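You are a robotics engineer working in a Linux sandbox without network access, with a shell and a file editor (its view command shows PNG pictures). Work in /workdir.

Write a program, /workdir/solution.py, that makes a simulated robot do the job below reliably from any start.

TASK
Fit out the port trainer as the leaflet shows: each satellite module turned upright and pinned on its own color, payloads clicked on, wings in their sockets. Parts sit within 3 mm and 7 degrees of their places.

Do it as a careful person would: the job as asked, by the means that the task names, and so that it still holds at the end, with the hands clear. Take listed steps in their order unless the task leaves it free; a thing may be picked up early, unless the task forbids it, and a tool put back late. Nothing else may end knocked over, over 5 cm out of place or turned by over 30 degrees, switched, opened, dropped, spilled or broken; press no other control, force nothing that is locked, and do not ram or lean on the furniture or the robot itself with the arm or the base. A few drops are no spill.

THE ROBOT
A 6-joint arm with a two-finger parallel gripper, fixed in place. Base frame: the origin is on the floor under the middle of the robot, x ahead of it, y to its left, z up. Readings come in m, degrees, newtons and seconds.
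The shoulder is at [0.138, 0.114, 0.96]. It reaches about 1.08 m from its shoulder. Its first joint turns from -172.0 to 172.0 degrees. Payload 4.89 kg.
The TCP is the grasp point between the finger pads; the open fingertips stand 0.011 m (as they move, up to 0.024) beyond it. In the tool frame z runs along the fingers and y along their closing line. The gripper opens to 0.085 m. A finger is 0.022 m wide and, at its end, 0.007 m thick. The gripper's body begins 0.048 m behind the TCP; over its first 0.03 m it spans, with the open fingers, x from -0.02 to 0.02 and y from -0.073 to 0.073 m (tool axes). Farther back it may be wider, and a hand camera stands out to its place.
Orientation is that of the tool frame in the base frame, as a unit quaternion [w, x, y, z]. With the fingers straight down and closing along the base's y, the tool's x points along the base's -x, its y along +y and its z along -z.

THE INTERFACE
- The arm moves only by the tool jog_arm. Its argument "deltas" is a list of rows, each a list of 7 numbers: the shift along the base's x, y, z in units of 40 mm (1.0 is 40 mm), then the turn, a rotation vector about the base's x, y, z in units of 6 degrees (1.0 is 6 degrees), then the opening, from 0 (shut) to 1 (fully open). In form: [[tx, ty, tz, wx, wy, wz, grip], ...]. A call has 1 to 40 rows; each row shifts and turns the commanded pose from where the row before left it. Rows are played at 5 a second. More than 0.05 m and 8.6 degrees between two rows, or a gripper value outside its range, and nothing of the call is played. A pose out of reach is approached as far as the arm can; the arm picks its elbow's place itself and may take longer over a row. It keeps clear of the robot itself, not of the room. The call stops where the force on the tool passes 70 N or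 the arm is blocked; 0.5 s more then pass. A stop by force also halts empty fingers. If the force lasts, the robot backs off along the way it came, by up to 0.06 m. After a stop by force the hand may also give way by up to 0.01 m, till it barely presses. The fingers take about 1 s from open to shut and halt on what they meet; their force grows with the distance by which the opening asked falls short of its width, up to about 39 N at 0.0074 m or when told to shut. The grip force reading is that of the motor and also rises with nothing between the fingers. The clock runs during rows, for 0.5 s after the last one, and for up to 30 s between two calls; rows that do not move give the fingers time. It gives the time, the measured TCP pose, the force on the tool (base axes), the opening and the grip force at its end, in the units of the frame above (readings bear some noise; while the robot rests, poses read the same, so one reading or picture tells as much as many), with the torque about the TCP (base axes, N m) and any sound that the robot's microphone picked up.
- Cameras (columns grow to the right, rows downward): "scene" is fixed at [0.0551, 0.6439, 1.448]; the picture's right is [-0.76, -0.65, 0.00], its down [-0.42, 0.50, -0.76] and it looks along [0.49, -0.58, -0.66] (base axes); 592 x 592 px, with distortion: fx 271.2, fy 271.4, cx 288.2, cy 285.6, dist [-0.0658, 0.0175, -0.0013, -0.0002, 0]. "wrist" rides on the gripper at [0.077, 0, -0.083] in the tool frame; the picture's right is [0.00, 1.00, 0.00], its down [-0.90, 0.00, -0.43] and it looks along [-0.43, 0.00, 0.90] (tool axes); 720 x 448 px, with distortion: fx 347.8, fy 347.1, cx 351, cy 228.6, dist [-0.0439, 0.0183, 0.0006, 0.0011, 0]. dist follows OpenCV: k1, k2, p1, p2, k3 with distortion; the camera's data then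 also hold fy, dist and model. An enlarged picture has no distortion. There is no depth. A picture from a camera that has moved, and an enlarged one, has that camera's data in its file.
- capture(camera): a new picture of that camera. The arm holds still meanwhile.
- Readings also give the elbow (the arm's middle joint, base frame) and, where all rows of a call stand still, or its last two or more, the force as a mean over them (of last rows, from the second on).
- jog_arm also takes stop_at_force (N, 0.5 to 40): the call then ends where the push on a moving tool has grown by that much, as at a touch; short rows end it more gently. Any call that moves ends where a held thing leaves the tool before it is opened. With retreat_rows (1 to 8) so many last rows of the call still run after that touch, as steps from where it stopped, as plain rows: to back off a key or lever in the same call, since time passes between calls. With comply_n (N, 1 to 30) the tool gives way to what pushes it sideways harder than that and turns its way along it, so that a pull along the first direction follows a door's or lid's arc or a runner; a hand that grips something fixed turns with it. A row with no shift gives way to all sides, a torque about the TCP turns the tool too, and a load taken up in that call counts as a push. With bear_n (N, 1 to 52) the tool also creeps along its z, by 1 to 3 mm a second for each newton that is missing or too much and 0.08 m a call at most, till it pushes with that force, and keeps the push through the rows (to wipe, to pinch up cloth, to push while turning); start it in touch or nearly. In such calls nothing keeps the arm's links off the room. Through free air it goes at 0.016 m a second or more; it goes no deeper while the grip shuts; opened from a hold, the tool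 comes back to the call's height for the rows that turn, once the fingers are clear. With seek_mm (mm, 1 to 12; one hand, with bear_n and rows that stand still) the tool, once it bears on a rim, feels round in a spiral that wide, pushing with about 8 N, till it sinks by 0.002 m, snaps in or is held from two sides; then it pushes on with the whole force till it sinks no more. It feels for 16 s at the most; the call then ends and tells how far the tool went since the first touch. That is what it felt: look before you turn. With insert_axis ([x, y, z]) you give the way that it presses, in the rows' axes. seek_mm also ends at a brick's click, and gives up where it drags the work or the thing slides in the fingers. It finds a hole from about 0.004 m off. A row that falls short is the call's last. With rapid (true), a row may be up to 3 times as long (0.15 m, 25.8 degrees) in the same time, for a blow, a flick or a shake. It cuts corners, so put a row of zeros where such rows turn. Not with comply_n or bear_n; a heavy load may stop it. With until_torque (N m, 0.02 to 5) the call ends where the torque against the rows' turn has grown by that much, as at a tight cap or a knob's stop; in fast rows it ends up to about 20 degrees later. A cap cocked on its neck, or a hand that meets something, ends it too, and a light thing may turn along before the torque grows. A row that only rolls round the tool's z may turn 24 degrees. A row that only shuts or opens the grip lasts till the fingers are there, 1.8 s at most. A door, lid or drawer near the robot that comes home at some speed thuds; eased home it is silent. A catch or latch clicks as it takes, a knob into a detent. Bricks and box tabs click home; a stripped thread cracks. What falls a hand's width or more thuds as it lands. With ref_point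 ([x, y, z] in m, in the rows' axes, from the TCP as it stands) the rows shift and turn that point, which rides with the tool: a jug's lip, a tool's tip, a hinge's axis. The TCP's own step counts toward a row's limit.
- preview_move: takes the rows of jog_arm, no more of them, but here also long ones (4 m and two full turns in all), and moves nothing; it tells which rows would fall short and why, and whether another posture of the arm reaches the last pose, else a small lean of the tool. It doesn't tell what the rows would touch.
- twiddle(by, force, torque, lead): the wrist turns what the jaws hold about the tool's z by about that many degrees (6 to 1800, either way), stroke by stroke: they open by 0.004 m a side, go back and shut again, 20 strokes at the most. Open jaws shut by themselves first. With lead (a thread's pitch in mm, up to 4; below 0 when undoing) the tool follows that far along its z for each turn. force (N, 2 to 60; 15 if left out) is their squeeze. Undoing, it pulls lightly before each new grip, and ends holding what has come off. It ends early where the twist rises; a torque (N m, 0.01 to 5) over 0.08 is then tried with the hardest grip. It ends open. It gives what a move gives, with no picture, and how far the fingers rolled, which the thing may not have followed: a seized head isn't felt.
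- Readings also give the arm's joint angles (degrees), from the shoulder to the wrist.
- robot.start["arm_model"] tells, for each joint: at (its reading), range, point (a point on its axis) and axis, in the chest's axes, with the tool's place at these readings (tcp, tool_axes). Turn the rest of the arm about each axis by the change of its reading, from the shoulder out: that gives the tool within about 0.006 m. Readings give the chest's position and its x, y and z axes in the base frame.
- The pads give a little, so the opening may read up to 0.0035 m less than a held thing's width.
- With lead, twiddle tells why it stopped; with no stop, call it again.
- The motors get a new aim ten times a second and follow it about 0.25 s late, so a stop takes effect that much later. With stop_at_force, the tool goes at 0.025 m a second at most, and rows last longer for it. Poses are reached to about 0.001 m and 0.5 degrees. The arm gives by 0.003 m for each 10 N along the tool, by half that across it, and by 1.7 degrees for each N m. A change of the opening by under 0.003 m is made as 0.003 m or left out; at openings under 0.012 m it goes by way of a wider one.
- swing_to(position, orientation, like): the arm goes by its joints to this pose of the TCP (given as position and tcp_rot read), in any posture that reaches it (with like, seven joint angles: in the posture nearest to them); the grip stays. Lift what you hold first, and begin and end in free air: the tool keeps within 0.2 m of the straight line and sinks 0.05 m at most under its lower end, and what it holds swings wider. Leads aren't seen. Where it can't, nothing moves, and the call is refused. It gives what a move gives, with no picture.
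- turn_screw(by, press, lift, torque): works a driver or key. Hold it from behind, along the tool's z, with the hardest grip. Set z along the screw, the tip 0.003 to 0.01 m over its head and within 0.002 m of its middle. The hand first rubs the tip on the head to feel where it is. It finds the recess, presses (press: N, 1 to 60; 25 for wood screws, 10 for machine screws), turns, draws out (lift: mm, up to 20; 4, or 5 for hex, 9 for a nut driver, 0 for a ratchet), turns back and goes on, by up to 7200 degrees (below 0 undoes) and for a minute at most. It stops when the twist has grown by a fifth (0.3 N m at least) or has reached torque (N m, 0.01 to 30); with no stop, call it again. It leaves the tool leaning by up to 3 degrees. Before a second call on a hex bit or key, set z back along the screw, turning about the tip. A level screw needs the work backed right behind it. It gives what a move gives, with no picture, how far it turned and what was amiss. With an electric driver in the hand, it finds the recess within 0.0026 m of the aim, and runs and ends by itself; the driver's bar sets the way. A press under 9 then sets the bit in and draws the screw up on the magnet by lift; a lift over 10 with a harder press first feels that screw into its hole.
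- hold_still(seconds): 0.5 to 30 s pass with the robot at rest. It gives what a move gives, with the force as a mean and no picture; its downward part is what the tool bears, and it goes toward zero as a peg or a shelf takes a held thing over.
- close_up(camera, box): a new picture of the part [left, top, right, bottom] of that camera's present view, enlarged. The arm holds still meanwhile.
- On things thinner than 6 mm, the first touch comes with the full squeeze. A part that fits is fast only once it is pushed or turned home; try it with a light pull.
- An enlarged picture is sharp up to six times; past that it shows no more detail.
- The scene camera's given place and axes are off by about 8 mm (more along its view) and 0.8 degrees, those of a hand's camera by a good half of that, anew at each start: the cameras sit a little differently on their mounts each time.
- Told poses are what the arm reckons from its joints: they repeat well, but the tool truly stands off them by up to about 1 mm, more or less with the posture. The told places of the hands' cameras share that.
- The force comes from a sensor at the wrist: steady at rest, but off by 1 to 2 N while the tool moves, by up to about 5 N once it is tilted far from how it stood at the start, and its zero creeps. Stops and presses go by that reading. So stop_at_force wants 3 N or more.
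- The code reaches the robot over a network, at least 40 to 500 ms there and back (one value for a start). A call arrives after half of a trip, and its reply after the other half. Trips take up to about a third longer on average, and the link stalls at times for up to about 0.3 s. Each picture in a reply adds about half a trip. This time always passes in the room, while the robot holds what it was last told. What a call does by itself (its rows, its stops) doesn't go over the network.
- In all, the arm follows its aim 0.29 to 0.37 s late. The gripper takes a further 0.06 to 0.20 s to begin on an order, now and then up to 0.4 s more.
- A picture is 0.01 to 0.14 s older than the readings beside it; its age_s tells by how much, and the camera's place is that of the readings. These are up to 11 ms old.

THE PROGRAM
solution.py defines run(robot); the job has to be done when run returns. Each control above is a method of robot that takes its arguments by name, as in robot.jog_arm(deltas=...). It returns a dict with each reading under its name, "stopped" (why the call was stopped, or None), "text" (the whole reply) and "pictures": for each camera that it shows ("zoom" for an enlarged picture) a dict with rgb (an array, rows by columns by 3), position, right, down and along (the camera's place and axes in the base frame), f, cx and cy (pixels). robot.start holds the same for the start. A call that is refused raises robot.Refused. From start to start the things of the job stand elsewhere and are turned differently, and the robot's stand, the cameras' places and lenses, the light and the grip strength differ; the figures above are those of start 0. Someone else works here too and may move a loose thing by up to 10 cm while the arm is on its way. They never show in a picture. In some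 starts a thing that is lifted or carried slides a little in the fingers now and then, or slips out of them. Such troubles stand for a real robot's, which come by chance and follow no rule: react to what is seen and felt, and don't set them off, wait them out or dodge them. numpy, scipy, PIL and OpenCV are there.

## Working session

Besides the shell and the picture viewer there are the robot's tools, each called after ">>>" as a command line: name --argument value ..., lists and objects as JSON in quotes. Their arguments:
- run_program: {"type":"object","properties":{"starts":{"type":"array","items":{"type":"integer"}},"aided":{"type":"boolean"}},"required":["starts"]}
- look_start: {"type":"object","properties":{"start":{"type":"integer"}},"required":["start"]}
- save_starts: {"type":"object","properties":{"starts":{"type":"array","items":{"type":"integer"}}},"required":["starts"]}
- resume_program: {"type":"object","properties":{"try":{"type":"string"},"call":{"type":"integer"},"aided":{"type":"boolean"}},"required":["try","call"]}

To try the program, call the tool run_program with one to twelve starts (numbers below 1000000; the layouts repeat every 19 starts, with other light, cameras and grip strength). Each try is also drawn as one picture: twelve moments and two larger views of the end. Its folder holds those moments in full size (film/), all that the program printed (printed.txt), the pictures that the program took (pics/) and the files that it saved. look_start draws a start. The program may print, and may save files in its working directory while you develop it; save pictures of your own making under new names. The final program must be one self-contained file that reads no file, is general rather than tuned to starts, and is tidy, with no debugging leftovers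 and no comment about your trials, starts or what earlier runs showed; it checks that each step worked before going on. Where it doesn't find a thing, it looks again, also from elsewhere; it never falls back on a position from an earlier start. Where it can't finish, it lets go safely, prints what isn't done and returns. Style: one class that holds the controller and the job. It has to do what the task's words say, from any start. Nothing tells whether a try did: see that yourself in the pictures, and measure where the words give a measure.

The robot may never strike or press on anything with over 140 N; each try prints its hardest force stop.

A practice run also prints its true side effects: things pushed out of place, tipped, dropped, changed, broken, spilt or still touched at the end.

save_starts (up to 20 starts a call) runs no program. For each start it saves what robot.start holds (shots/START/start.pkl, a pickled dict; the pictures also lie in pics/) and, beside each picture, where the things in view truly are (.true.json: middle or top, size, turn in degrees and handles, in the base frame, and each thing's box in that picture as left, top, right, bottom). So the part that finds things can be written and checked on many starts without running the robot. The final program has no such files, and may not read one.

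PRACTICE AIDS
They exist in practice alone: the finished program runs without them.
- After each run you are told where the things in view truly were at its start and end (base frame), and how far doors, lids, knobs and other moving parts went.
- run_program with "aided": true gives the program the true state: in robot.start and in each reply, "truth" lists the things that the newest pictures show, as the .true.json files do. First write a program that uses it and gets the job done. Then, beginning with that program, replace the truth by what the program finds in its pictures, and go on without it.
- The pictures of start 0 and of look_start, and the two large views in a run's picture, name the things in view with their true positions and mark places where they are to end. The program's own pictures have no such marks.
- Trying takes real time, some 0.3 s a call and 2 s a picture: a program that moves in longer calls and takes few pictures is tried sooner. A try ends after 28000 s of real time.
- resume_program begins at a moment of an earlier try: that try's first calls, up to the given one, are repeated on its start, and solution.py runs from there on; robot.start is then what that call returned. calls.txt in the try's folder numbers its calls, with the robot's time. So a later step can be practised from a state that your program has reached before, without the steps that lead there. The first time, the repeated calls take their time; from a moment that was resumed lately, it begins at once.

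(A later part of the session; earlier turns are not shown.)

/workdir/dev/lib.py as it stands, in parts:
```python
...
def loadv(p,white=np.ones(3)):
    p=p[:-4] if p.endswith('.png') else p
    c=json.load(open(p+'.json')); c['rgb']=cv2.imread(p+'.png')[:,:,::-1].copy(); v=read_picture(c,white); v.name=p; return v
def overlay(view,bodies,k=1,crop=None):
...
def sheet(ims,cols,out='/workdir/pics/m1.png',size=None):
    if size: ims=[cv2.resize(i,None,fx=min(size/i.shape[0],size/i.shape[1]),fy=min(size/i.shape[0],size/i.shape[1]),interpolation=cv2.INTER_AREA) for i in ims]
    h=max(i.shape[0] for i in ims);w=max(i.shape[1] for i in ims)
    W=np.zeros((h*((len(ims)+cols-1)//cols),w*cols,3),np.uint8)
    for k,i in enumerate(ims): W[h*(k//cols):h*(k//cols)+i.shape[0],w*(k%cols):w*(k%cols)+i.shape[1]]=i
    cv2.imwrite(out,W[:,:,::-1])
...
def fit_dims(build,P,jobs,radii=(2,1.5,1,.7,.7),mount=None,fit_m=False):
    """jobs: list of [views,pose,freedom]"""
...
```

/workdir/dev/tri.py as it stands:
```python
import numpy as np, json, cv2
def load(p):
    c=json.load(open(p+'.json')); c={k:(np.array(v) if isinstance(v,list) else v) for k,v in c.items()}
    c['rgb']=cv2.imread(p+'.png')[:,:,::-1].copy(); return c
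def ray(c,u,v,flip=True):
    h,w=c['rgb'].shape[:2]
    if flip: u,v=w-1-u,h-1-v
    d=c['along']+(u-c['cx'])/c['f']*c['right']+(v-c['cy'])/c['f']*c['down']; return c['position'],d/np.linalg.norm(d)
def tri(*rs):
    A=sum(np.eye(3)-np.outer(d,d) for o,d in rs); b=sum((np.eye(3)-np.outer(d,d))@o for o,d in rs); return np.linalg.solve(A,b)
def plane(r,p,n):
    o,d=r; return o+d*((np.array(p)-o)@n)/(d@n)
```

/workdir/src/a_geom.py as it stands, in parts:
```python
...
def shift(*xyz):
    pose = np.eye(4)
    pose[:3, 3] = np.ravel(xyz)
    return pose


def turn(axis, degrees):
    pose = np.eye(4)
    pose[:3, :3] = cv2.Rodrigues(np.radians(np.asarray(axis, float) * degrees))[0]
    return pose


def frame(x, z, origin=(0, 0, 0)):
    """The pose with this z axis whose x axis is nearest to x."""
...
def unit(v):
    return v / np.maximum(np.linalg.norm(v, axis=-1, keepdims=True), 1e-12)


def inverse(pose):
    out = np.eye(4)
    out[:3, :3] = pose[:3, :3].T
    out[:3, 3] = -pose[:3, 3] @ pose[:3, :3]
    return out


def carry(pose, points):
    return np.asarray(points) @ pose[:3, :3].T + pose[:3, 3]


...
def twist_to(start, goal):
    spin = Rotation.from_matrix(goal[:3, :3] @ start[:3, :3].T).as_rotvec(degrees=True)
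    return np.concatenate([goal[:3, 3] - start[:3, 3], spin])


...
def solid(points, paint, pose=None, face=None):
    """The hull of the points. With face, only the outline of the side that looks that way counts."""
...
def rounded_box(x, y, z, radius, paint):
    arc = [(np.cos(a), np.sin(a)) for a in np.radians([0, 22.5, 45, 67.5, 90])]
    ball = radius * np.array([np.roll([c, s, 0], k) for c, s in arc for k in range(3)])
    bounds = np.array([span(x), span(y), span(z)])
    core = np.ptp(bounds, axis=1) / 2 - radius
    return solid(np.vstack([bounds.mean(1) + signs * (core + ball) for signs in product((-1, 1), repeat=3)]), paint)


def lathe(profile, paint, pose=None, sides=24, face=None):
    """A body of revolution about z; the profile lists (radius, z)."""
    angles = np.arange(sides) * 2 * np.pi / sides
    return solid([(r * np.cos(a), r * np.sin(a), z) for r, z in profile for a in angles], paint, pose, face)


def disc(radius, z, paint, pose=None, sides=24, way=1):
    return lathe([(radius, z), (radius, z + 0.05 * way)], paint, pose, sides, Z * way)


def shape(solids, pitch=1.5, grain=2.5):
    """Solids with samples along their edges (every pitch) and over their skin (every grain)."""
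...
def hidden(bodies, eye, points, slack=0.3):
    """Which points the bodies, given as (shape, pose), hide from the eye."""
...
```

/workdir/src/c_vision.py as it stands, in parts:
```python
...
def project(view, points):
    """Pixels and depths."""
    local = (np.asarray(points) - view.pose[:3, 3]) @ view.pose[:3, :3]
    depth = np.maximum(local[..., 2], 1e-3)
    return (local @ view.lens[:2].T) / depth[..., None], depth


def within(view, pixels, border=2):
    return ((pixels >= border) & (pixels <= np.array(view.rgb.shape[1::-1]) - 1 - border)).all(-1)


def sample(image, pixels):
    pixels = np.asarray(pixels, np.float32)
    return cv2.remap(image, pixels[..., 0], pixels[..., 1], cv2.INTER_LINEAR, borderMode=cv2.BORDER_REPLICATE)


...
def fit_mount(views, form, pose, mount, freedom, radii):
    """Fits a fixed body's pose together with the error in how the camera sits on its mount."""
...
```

```bash
cd /workdir; cat > /tmp/a.py <<'EOF'
exec(open('/workdir/dev/lib.py').read())
pose,mount=pickle.load(open('/tmp/cal0.pkl','rb'))
F=np.eye(6)[[0,1]]
L=lambda r,n,k='zoom': loadv(f'runs/{r:03d}_start0/pics/{n:03d}_{k}')
ims=[]
def go(b,P,V,c):
    J=[[V,shift(c),F]]
    P,M,_=fit_dims(b,P,J,(2,1.5,1,.7,.5,.4),mount); print(J[0][1][:3,3])
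    ims.append(overlay(V[0],[(M,J[0][1])],2,20)[::-1,::-1])
go(lambda p: shape([lathe([(p.r0, p.z0), (p.r0, p.z1)], "green"), lathe([(p.r1, p.z1), (p.r1, p.z2)], "green"),lathe([(p.r2, p.z2), (p.r2, p.z3)], "white"), disc(p.r3, p.z3, "black")],1,10),dict(r0=12,z0=0,z1=13,r1=13,z2=18,r2=11.5,z3=56,r3=9.5),[L(4,43),L(4,45)],[617.5,-73.5,740])
go(lambda p: shape([lathe([(p.r0, p.z0), (p.r0, p.z1)], "green"), lathe([(p.r1, p.z1), (p.r2, p.z2)], "green"), disc(p.r3, p.z2, "black")],1,10),dict(r0=12,z0=0,z1=14,r1=5,z2=42,r2=17,r3=15),[L(4,50),L(4,48)],[581.5,-335.5,740])
go(lambda p: shape([lathe([(p.r0, p.z0), (p.r0, p.z1)], "blue"), lathe([(p.r1, p.z1), (p.r1, 22)], "steel"),lathe([(6, 22), (p.r2, p.z2), (p.r3, p.z3)], "white"), lathe([(p.r4, p.z3), (p.r4, p.z4)], "brass"),lathe([(p.r5, p.z4), (p.r5, p.z5)], "brass")],1,10),dict(r0=12,z0=0,z1=14,r1=6,z2=31,r2=25,r3=24,z3=33,r4=1.5,z4=40,r5=3,z5=44),[L(4,54),L(4,56)],[856.5,-65.5,740])
for n,w in ((78,84.9),(80,50.8),(82,26),(85,14.9),(87,0.2)):
    v=L(4,n,'wrist')
    tool=shift(614.9,-419.7,885.6); tool[:3,:3]=Rotation.from_quat([0,.996,-.001,-.087]).as_matrix()
    if n==78: print(inverse(tool)@v.told)
    tip=11+13.5*(1-(w/85)**2.2)
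    J=[[[v],tool,np.eye(6)[[1]]]]
    P,M,_=fit_dims(lambda p: shape([box(22,(s*w/2,s*(w/2+p.t)),(p.z0,p.z1),'black') for s in (-1,1)],1,10),dict(t=6.5,z0=tip-37.5,z1=tip),J,(2,1.5,1,.7),mount); print(w,twist_to(tool,J[0][1]))
    if n in (78,82): ims.append(overlay(v,[(M,J[0][1])],2,40))
v=L(4,68); tool=shift(334,317.2,996.6); tool[:3,:3]=Rotation.from_quat([.394,.85,.149,-.317]).as_matrix()
def grid(v,tool,ax):
    im=cv2.resize(np.clip(v.rgb**0.6*9.2,0,255).astype(np.uint8),None,fx=1.1,fy=1.1)
    for a in range(-100,101,10):
        for z in range(-200,31,10):
            q=project(v,carry(tool,a*ax+z*Z))[0]*1.1; cv2.circle(im,(int(q[0]),int(q[1])),2 if a%50==0 and z%50==0 else 1,(255,255,0) if a%50==0 and z%50==0 else (255,0,0),-1)
    return im
sheet(ims,3,size=600)
ims=[grid(v,tool,Y),grid(L(4,71),tool,Y)]
tool=shift(333,316.9,997.1); tool[:3,:3]=Rotation.from_quat([-.322,.88,.328,-.121]).as_matrix()
ims+=[grid(L(4,61),tool,X)]
sheet(ims,3,'pics/m2.png')
EOF
python3 /tmp/a.py
```

```text
r0=11.92(0.05), z0=-0.03(0.12), z1=12.89(0.12), r1=11.45(0.08), z2=18.00(0.08), r2=11.56(0.02), z3=56.02(0.05), r3=9.50(0.04)
[616.94 -73.15 740.  ]
r0=12.03(0.04), z0=-0.06(0.10), z1=13.91(0.07), r1=5.88(0.08), z2=41.92(0.04), r2=17.08(0.03), r3=15.22(0.04)
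[ 581.82 -335.2   740.  ]
r0=12.07(0.06), z0=0.06(0.13), z1=14.02(0.11), r1=6.04(0.11), z2=32.87(0.26), r2=25.09(0.27), r3=25.16(0.02), z3=32.97(0.07), r4=1.47(0.11), z4=39.93(0.15), r5=2.94(0.05), z5=43.99(0.10)
[856.42 -64.75 740.  ]
[[ -0.    -0.9   -0.43  76.27]
 [  1.    -0.    -0.     0.92]
 [  0.    -0.43   0.9  -83.14]
 [  0.     0.     0.     1.  ]]
t=6.44(0.04), z0=-26.17(0.04), z1=11.01(0.15)
84.9 [0.   0.82 0.   0.   0.   0.  ]
t=6.58(0.04), z0=-16.50(0.07), z1=20.55(0.26)
50.8 [0.   0.81 0.   0.   0.   0.  ]
t=6.52(0.04), z0=-13.42(0.09), z1=20.72(0.20)
26 [0.   0.82 0.   0.   0.   0.  ]
t=6.57(0.04), z0=-13.03(0.09), z1=20.93(0.19)
14.9 [0.   0.81 0.   0.   0.   0.  ]
t=5.55(0.04), z0=-13.45(0.10), z1=20.48(0.21)
0.2 [0.   0.57 0.   0.   0.   0.  ]
```

View /workdir/pics/m2.png

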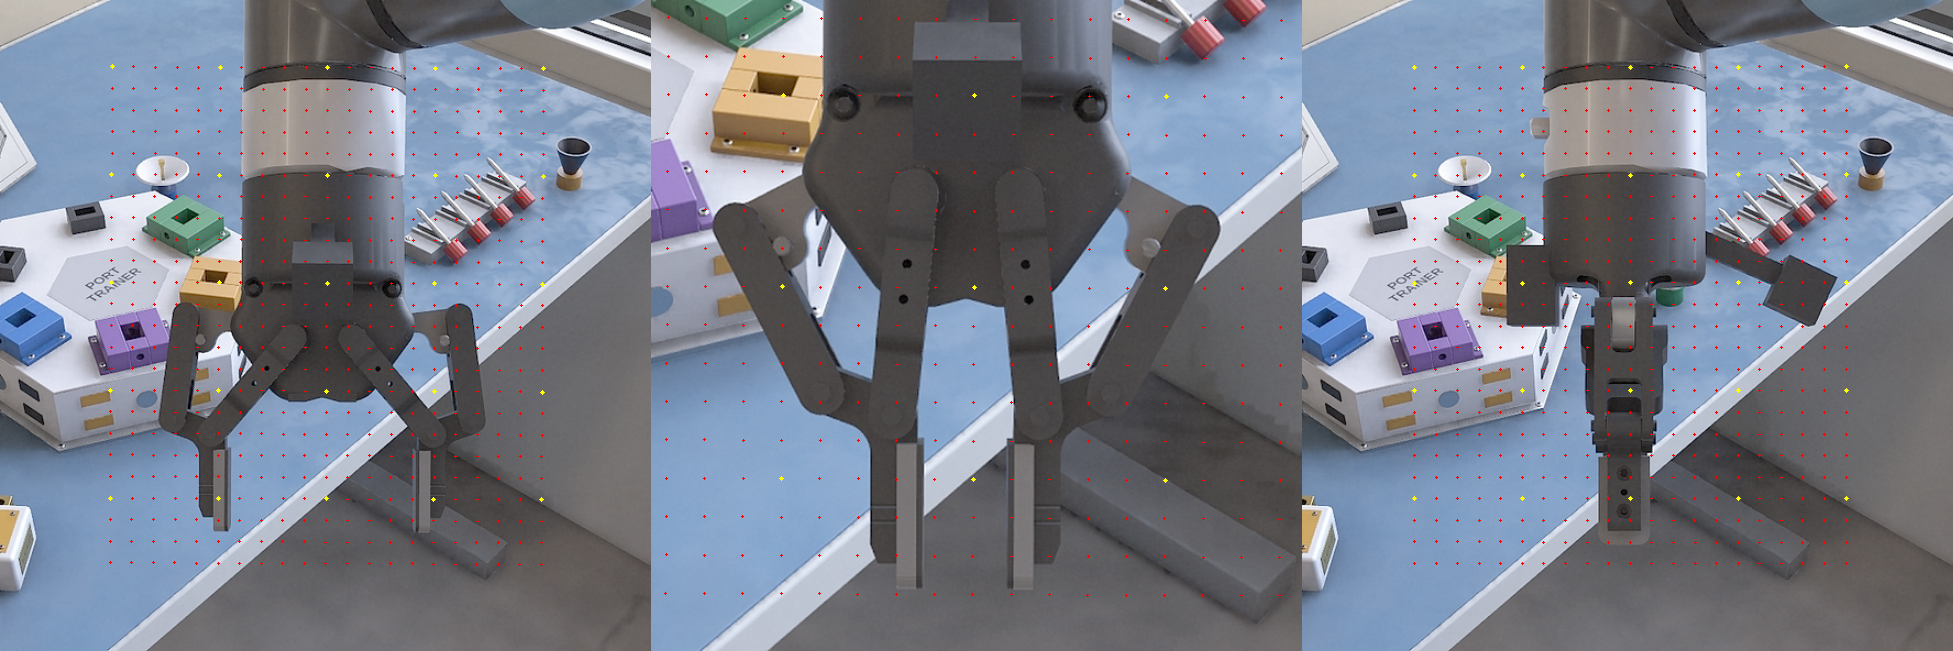

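```bash
cd /workdir; cat > src/b_models.py <<'EOF'


# ---------------------------------------------------------------- the kit

DECK = 55
PORT_TOP = 73
PORT_RADIUS = 88
PORT_FACE = 22
PIN_HEIGHT = 65
PORTS = {"green": -90, "blue": 90, "gold": -150, "purple": 150}
SOCKET_RADIUS = 85
SOCKET_TOP = 69
SOCKETS = (30, -30)


def station(azimuth, radius, height):
    """A place on the trainer, with x pointing outward."""
    return turn(Z, azimuth) @ shift(radius, 0, height)


def trainer_shape():
    solids = [lathe([(134.6, 0), (134.6, DECK)], "white", sides=6), lathe([(142.7, 0), (142.7, 4)], "white", sides=6),
              disc(50.2, DECK + 0.3, "white", sides=6)]
    for colour, azimuth in PORTS.items():
        place = station(azimuth, PORT_RADIUS, 0)
        solids += [box(43.6, 47.6, (DECK, PORT_TOP - 0.2), colour, place),
                   box(43.6, 61.7, (DECK, DECK + 3), colour, place),
                   box(19.2, 15.3, (PORT_TOP - 0.2, PORT_TOP - 0.15), "any", place, Z)]
        solids += [disc(3, 21.8 * way, "any", place @ shift(0, 0, PIN_HEIGHT) @ turn(Y, 90), way=way)
                   for way in (-1, 1)]
    for azimuth in SOCKETS:
        place = station(azimuth, SOCKET_RADIUS, 0)
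        solids += [box(21.5, 28.5, (DECK, SOCKET_TOP), "black", place),
                   box(10, 17, (SOCKET_TOP, SOCKET_TOP + 0.05), "black", place, Z)]
    return shape(solids, 2.0, 6.0)


def module_shape(colour):
    """Origin at the middle of the body, z towards the stud, x along the hole in the tang."""
    tang = list(product((-9, 9), (-7, 7), (-39.5, -25))) + list(product((-7.5, 7.5), (-5.5, 5.5), [-41]))
    solids = [rounded_box(34, 50, 50, 3, "white"), solid(tang, "brass"),
              lathe([(4.9, 25), (4.9, 31.8), (3.7, 33)], "brass")]
    for way in (-1, 1):
        solids += [box((17 * way, 17.3 * way), 38.1, 38.1, colour, face=X * way),
                   box(18.4, (25 * way, 25.3 * way), 32.1, "brass", face=Y * way),
                   disc(3.3, 9 * way, "any", shift(0, 0, -33) @ turn(Y, 90), way=way)]
    return shape(solids, grain=3.0)


def pin_shape():
    """Origin at the middle of the head, z towards the tip."""
    return shape([lathe([(7.95, -7.8), (7.95, 7.8)], "red"), lathe([(2.45, 7.8), (2.45, 46), (1, 51)], "steel")], 1.0, 1.5)


def telescope_shape():
    return shape([lathe([(12, 0), (12, 14)], "green"), lathe([(13, 14), (13, 18)], "green"),
                  lathe([(11.5, 18), (11.5, 56)], "white"), disc(9.5, 56, "black"), disc(5.5, 0, "any", way=-1)], grain=2.0)


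def thruster_shape():
    return shape([lathe([(12, 0), (12, 14)], "gold"), lathe([(6, 14), (17, 42)], "black"), disc(15.2, 42, "black"),
                  disc(5.5, 0, "any", way=-1)], grain=2.0)


def dish_shape():
    return shape([lathe([(12, 0), (12, 14)], "blue"), lathe([(6, 14), (6, 22)], "steel"),
                  lathe([(6, 22), (25, 31.5), (24, 33)], "white"), lathe([(1.5, 33), (1.5, 40)], "brass"),
                  lathe([(3, 40), (3, 44)], "brass"), disc(5.5, 0, "any", way=-1)], grain=2.0)


def wing_shape():
    """Origin at the end of the tang, z up the wing, x through its faces."""
    solids = [box(3.9, 49.9, (28, 127.8), "gold"), box(13.8, 23.6, (12, 28), "steel"), box(9, 16, (0, 12), "steel")]
    for way, column, row in product((-1, 1), (-1, 1), range(4)):
        low = 31.9 + 23.5 * row
        solids.append(box((1.9 * way, 2.1 * way), (0.8 * column, 22.4 * column), (low, low + 21.5), "navy", face=X * way))
    return shape(solids, 2.0, 3.0)
EOF
cat >> dev/lib.py <<'EOF'
def truth_pose(t):
    n=t['name']; c=np.array(t['centre'])*1000
    if 'module' in n: return n.split()[0],shift(c)@turn(Z,t['yaw']-90)@turn(Y,90)@turn(X,180)@shift(0,0,4)
    if 'pin' in n: return 'pin',shift(c+[-18,0,-10.3])@turn(Y,60)
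    if 'wing' in n: return 'wing',shift(c-[0,0,64])
    for k in ('dish','thruster','telescope'):
        if k in n: return k,shift(c[0],c[1],740)
    return None,None
def forms():
    F={c:module_shape(c) for c in PORTS}; F.update(pin=pin_shape(),wing=wing_shape(),dish=dish_shape(),thruster=thruster_shape(),telescope=telescope_shape(),trainer=trainer_shape()); return F
def layout(i):
    T=[truth_pose(t) for t in json.load(open(f'/workdir/shots/{i%19}/pics/000_scene.true.json'))['things']]; T=[t for t in T if t[0]]
    w=max((p for k,p in T if k=='wing'),key=lambda p:p[1,3])
    return T+[('trainer',shift(w[0,3]-55,w[1,3]+268,740))]
EOF
cat > /tmp/a.py <<'EOF'
exec(open('/workdir/dev/lib.py').read())
F=forms()
from collections import defaultdict
S=defaultdict(list)
for i in range(39):
    v=loadv(f'shots/{i}/pics/000_wrist'); L=layout(i); B=[(F[k],p) for k,p in L]
    if i>=19:
        a=json.load(open(f'shots/{i}/pics/000_scene.true.json'))['things'];b=json.load(open(f'shots/{i-19}/pics/000_scene.true.json'))['things']
        if [x['centre'] for x in a[:13]]!=[x['centre'] for x in b[:13]]: print('layout differs',i)
    tool=v.told@inverse(frame(Y,np.array([-.4308,0,.9024]),[77,0,-83]))
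    v.hand=[(shape([box(36,(s*36,s*70),(-60,18),'black') for s in (-1,1)],10,10),tool)]
    try: _,m=fit_mount([v],F['trainer'],L[-1][1],np.eye(4),np.eye(6)[:1]*1e-3,[10,6,3,2])
    except Exception as e: print(i,e); continue
    C=defaultdict(list)
    for k,p in L:
        f=F[k]; pts=carry(p,f.skin.at); n=f.skin.normal@p[:3,:3].T; eye=v.pose[:3,3]
        px=project(v,pts)[0]
        ok=((unit(eye-pts)*n).sum(1)>0.3)&within(v,px)&~hidden(B+v.hand,eye,pts)
        if ok.sum()<5: continue
        col=sample(v.rgb,px[None])[0]
        for pa in set(f.skin.paint):
            if (ok&(f.skin.paint==pa)).sum()>8: C[(pa,k if k not in PORTS else 'module')]=np.median(col[ok&(f.skin.paint==pa)],0)
    g=np.array([[x,y,0] for x in range(-200,200,20) for y in range(-500,500,20)])+L[-1][1][:3,3]
    px=project(v,g)[0]; ok=within(v,px)&~hidden(B+v.hand,eye,g); col=sample(v.rgb,px[None])[0][ok]
    o=np.argsort(col[:,0]/col[:,2])
    for q in (3,50,90): C[('mat',q)]=col[o[len(o)*q//100]]
    w=C[('white','trainer')]; print(i,w,twist_to(np.eye(4),m))
    for k,c in C.items(): S[k].append(c/w*w.mean())
for k in sorted(S,key=str):
    h=cv2.cvtColor(np.array(S[k],np.float32)[None],cv2.COLOR_RGB2HSV)[0]
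    print(k,len(h),*[np.percentile(h[:,j],[0,10,50,90,100]).round(2 if j==1 else 0) for j in range(3)])
EOF
python3 /tmp/a.py
```

```text
0 [229.49 240.19 254.  ] [-3.65  3.01  0.35  0.24  0.23 -0.05]
1 [171.66 183.69 217.51] [-11.22   6.82  12.52  -0.14   1.06  -0.13]
2 [211.95 220.39 243.44] [-1.65 -0.08 -2.02 -0.13 -0.65 -0.02]
3 [153.94 165.04 193.89] [-10.24   1.49  31.44  -1.44   0.6    0.31]
4 [188.   207.91 242.63] [  6.21  -7.96 -12.81   0.51  -0.2    0.17]
5 [190.26 203.54 238.69] [-0.6   3.58 -5.18 -0.08 -0.44  0.15]
6 [154.6  162.56 185.77] [-1.64 -1.29 -3.76  0.51 -0.2   0.45]
7 [197.94 210.6  238.72] [ 0.11 -2.04 -2.5  -0.11 -0.13  0.14]
8 [206.94 230.47 252.35] [-1.69  3.07  0.1   0.04  0.53  0.1 ]
9 [197.75 202.2  214.24] [-0.84  1.13  5.12 -0.15 -0.03  0.03]
10 [244.7  240.11 249.78] [ 4.01 -0.56  5.07 -0.04  0.33  0.15]
11 [150.71 158.8  173.73] [-0.04 -1.49  1.48 -0.56 -0.19 -0.12]
12 [238.88 250.86 254.22] [-6.39 -2.12 -1.05 -0.06  0.9   0.07]
13 [187.2  197.85 226.59] [ 3.56 -3.6  -7.45  0.12  0.42 -0.1 ]
14 [228.58 240.24 252.73] [21.42 -1.96  9.78 -0.66 -0.31 -0.13]
15 [220.89 226.   229.56] [ 2.47  0.66  4.39 -0.22  0.32 -0.27]
16 [211.45 225.36 245.06] [-4.75 -2.59  2.99 -0.29  0.23 -0.42]
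17 [178.85 180.61 197.24] [-3.81 -0.41  3.    0.04  0.04 -0.53]
18 [178.95 177.95 194.79] [1.91 2.52 3.47 0.4  0.06 0.25]
19 [177.05 191.29 221.89] [-1.68  2.44  7.57 -0.03  0.02 -0.12]
20 [233.34 243.78 254.53] [-1.46  2.37  8.19 -0.27 -0.37 -0.45]
21 solve: Input operand 1 does not have enough dimensions (has 0, gufunc core with signature (m,m),(m,n)->(m,n) requires 2)
22 [191.53 197.25 221.96] [2.26 2.41 3.95 0.35 0.09 0.2 ]
23 [206.99 207.56 216.72] [ 4.1  -0.85  1.99  0.16 -0.07  0.44]
24 [200.98 212.   239.13] [-1.92  1.37 -0.24 -0.2   0.33 -0.16]
25 [191.69 200.22 231.41] [ -0.11  -3.97 -15.62  -0.13   0.4   -0.4 ]
26 [238.75 244.99 253.12] [-0.88  0.22  3.96 -0.21  0.14  0.35]
27 solve: Input operand 1 does not have enough dimensions (has 0, gufunc core with signature (m,m),(m,n)->(m,n) requires 2)
28 [200.   220.38 240.59] [ 1.83  3.86 -3.43  0.39 -0.56  0.24]
29 [207.44 226.55 249.62] [ 2.35  0.39  3.11  0.19 -0.63 -0.09]
30 [190.73 212.38 243.  ] [-3.04  2.59 -2.1  -0.29 -0.44  0.03]
31 [245.02 252.69 253.45] [ 0.95  3.76 -7.15 -0.28  0.15 -0.45]
32 [210.59 222.   246.91] [-4.39  0.95 -6.7  -0.19  0.07 -0.23]
layout differs 33
33 [196.88 224.56 254.56] [-17.28   3.95  -3.19  -0.28   2.4    1.04]
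34 [179.9  195.35 225.8 ] [-8.8   3.18 -1.47  0.29  0.45  0.03]
35 [251.6  254.49 254.82] [-1.03 -0.44 -4.35  0.42  0.21  0.59]
36 [248.04 252.81 254.09] [ 1.51  1.32 -9.89  0.46  0.15 -0.84]
37 [216.92 216.69 230.14] [-7.84 -2.19 -9.92 -0.29  0.39 -0.17]
38 [135.8  126.31 136.82] [-3.39  2.33  4.23  0.03  0.29  0.38]
('mat', 3) 37 [206. 208. 212. 216. 217.] [0.41 0.43 0.45 0.5  0.56] [ 55. 127. 164. 214. 221.]
('mat', 50) 37 [205. 207. 211. 214. 216.] [0.35 0.38 0.41 0.46 0.5 ] [131. 140. 173. 228. 253.]
('mat', 90) 37 [137. 202. 212. 228. 270.] [0.06 0.2  0.31 0.38 0.48] [ 53.  73. 163. 220. 235.]
(np.str_('any'), 'trainer') 27 [ 20.  31. 232. 258. 349.] [0.09 0.2  0.35 0.71 0.74] [ 38.  42.  60. 107. 234.]
(np.str_('black'), 'telescope') 19 [ 34. 170. 228. 242. 273.] [0.01 0.04 0.08 0.31 0.38] [ 38.  42.  79. 238. 268.]
(np.str_('black'), 'thruster') 15 [220. 223. 229. 267. 321.] [0.06 0.09 0.21 0.3  0.34] [18. 24. 33. 64. 70.]
(np.str_('black'), 'trainer') 25 [ 41. 221. 228. 242. 249.] [0.05 0.06 0.12 0.21 0.27] [ 44.  55.  76.  94. 187.]
(np.str_('blue'), 'dish') 21 [212. 214. 218. 221. 222.] [0.14 0.54 0.7  0.77 0.8 ] [ 66.  78. 107. 153. 159.]
(np.str_('blue'), 'module') 14 [204. 209. 216. 219. 220.] [0.11 0.3  0.55 0.71 0.73] [ 93. 199. 219. 242. 250.]
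(np.str_('blue'), 'trainer') 24 [202. 211. 213. 219. 220.] [0.52 0.58 0.66 0.7  0.71] [132. 169. 210. 234. 239.]
(np.str_('brass'), 'dish') 16 [28. 29. 41. 47. 49.] [0.11 0.12 0.26 0.34 0.5 ] [143. 161. 188. 228. 271.]
(np.str_('brass'), 'module') 36 [ 24.  44.  86. 216. 232.] [0.02 0.06 0.2  0.3  0.41] [ 74.  95. 137. 195. 281.]
(np.str_('gold'), 'module') 33 [ 29.  33.  36.  44. 336.] [0.07 0.53 0.62 0.68 0.71] [202. 214. 239. 269. 286.]
(np.str_('gold'), 'thruster') 17 [23. 24. 31. 38. 43.] [0.33 0.38 0.52 0.64 0.65] [ 65.  74. 101. 152. 165.]
(np.str_('gold'), 'trainer') 23 [19. 31. 37. 40. 46.] [0.38 0.47 0.6  0.69 0.72] [118. 147. 212. 243. 259.]
(np.str_('gold'), 'wing') 18 [  9.  19.  30. 257. 289.] [0.04 0.07 0.17 0.34 0.45] [ 68.  86. 107. 128. 140.]
(np.str_('green'), 'module') 15 [ 54. 120. 133. 144. 145.] [0.08 0.28 0.4  0.55 0.59] [133. 137. 157. 218. 236.]
(np.str_('green'), 'telescope') 22 [152. 157. 167. 196. 208.] [0.25 0.47 0.55 0.61 0.64] [ 46.  50.  62. 105. 175.]
(np.str_('green'), 'trainer') 18 [126. 133. 140. 149. 170.] [0.2  0.32 0.51 0.55 0.57] [106. 113. 144. 166. 181.]
(np.str_('navy'), 'wing') 18 [223. 224. 226. 229. 233.] [0.18 0.49 0.67 0.74 0.75] [ 61.  70.  85. 104. 115.]
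(np.str_('purple'), 'module') 26 [ 42. 255. 269. 276. 284.] [0.1  0.18 0.46 0.54 0.56] [146. 158. 191. 224. 268.]
(np.str_('purple'), 'trainer') 31 [251. 262. 269. 275. 277.] [0.33 0.39 0.44 0.49 0.58] [114. 147. 176. 214. 235.]
(np.str_('red'), 'pin') 29 [  2. 297. 355. 358. 360.] [0.1  0.42 0.62 0.69 0.71] [ 59.  77. 137. 168. 200.]
(np.str_('steel'), 'dish') 1 [219. 219. 219. 219. 219.] [0.43 0.43 0.43 0.43 0.43] [97. 97. 97. 97. 97.]
(np.str_('steel'), 'pin') 29 [  4.   7.  71. 235. 334.] [0.02 0.03 0.07 0.15 0.22] [123. 132. 178. 209. 240.]
(np.str_('steel'), 'wing') 19 [211. 213. 220. 227. 359.] [0.03 0.14 0.19 0.28 0.34] [ 84.  99. 124. 158. 175.]
(np.str_('white'), 'dish') 21 [  4.  14.  46. 220. 318.] [0.   0.01 0.04 0.15 0.16] [106. 190. 232. 254. 266.]
(np.str_('white'), 'module') 36 [  1.  25. 173. 269. 345.] [0.02 0.07 0.14 0.27 0.47] [130. 137. 169. 230. 270.]
(np.str_('white'), 'telescope') 21 [ 40.  61. 214. 221. 246.] [0.01 0.05 0.1  0.22 0.28] [119. 135. 169. 207. 249.]
(np.str_('white'), 'trainer') 37 [0. 0. 0. 0. 0.] [0. 0. 0. 0. 0.] [133. 179. 217. 247. 254.]
```

```bash
cd /workdir; cat > /tmp/a.py <<'EOF'
exec(open('/workdir/dev/lib.py').read())
sys.path.insert(0,'/workdir/dev')
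import tri
for f in sorted(glob.glob('runs/004_start0/pics/*.png'))[::2]:
    rgb=cv2.imread(f)[:,:,::-1].astype(np.float32); h=cv2.cvtColor(rgb,cv2.COLOR_RGB2HSV)
    m=(abs(h[...,0]-213)<15)&(abs(h[...,1]-.48)<.17); c=np.median(rgb[m],0); print(f[-13:],round(m.mean(),2),c,c/c[2],rgb.mean())
A=tri.load('runs/003_start0/pics/028_zoom');B=tri.load('runs/003_start0/pics/031_zoom')
for n,a,b in [('rack far',(172,159),(184,385)),('rack near',(172,242),(349,419)),('rail',(207,158),(203,314)),('rail',(207,242),(356,341))]:
    print(n,(tri.tri(tri.ray(A,*a),tri.ray(B,*b))-[.5926,-.1653,.74])*1000)
A=tri.load('runs/003_start0/pics/005_zoom'); a=tri.plane(tri.ray(A,(1253-936)/1.3,409/1.3),[0,0,.74],Z)
A=tri.load('runs/003_start0/pics/003_zoom'); b=tri.plane(tri.ray(A,(1417-936)/1.3,(888-585)/1.3),[0,0,.74],Z)
L=inverse(shift(1045,200,740)@turn(Z,11)); print(carry(L,a*1000),carry(L,b*1000))
v=loadv('runs/003_start0/pics/002_wrist'); s=loadv('runs/003_start0/pics/000_scene')
print(project(loadv('runs/004_start0/pics/061_zoom'),np.array([[617,-74,745],[550,-80,745]]))[0]*1.1)
f=shape([solid([(x,y,z) for y in (-175,175) for x,z in ((-96,0),(30,235),(30,0))],'white'),box(193,420,(0,265),'white')],3,20)
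f2=shape(f.solids[:1],3,20); f3=shape(f.solids[1:],6,20)
def both(v,k):
    a=overlay(v,[(f2,inverse(L))],k); b=overlay(v,[(f3,inverse(L))],k); m=(b==[255,0,255]).all(2); a[m]=[255,255,0]; return a
sheet([both(v,2)[::-1,::-1][:700,200:1100],both(s,5)[750:1550,450:1250]],2)
sheet([cv2.imread(f'shots/{i}/pics/000_{c}.png')[:,:,::-1] for i,c in ((38,'wrist'),(35,'wrist'),(21,'wrist'),(27,'wrist'),(4,'scene'),(6,'scene'),(14,'scene'),(16,'scene'))],4,'pics/m2.png',500)
EOF
python3 /tmp/a.py
```

```text
000_scene.png 0.1 [ 79. 108. 150.] [0.53 0.72 1.  ] 116.54861
/017_zoom.png 0.02 [ 76. 106. 154.] [0.49 0.69 1.  ] 185.37088
/022_zoom.png 0.38 [ 76. 106. 153.] [0.5  0.69 1.  ] 125.94411
/027_zoom.png 0.43 [ 65.  92. 134.] [0.49 0.69 1.  ] 113.07616
/032_zoom.png 0.32 [ 64.  89. 130.] [0.49 0.68 1.  ] 122.61619
/037_zoom.png 0.44 [ 65.  91. 131.] [0.5  0.69 1.  ] 120.07925
/043_zoom.png 0.75 [ 72. 102. 149.] [0.48 0.68 1.  ] 114.196815
/048_zoom.png 0.82 [ 80. 112. 161.] [0.5 0.7 1. ] 103.283295
/054_zoom.png 0.82 [ 64.  91. 134.] [0.48 0.68 1.  ] 103.48362
/061_zoom.png 0.35 [ 84. 116. 160.] [0.52 0.73 1.  ] 93.668526
/068_zoom.png 0.34 [ 85. 116. 161.] [0.53 0.72 1.  ] 91.66886
078_wrist.png 0.47 [ 91. 128. 181.] [0.5  0.71 1.  ] 130.34541
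082_wrist.png 0.42 [ 95. 133. 187.] [0.51 0.71 1.  ] 131.50516
087_wrist.png 0.4 [ 95. 133. 187.] [0.51 0.71 1.  ] 132.81064
/101_zoom.png 0.29 [ 88. 122. 171.] [0.51 0.71 1.  ] 91.108765
109_wrist.png 0.62 [ 97. 136. 189.] [0.51 0.72 1.  ] 132.67523
rack far [44.45 21.9  13.63]
rack near [10.   22.6  11.08]
rail [44.4   6.37 19.07]
rail [10.79  6.79 17.47]
[-93.25 214.36   0.  ] [ -95.46 -208.61    0.  ]
[[370.91 293.91]
 [437.68 322.27]]
```

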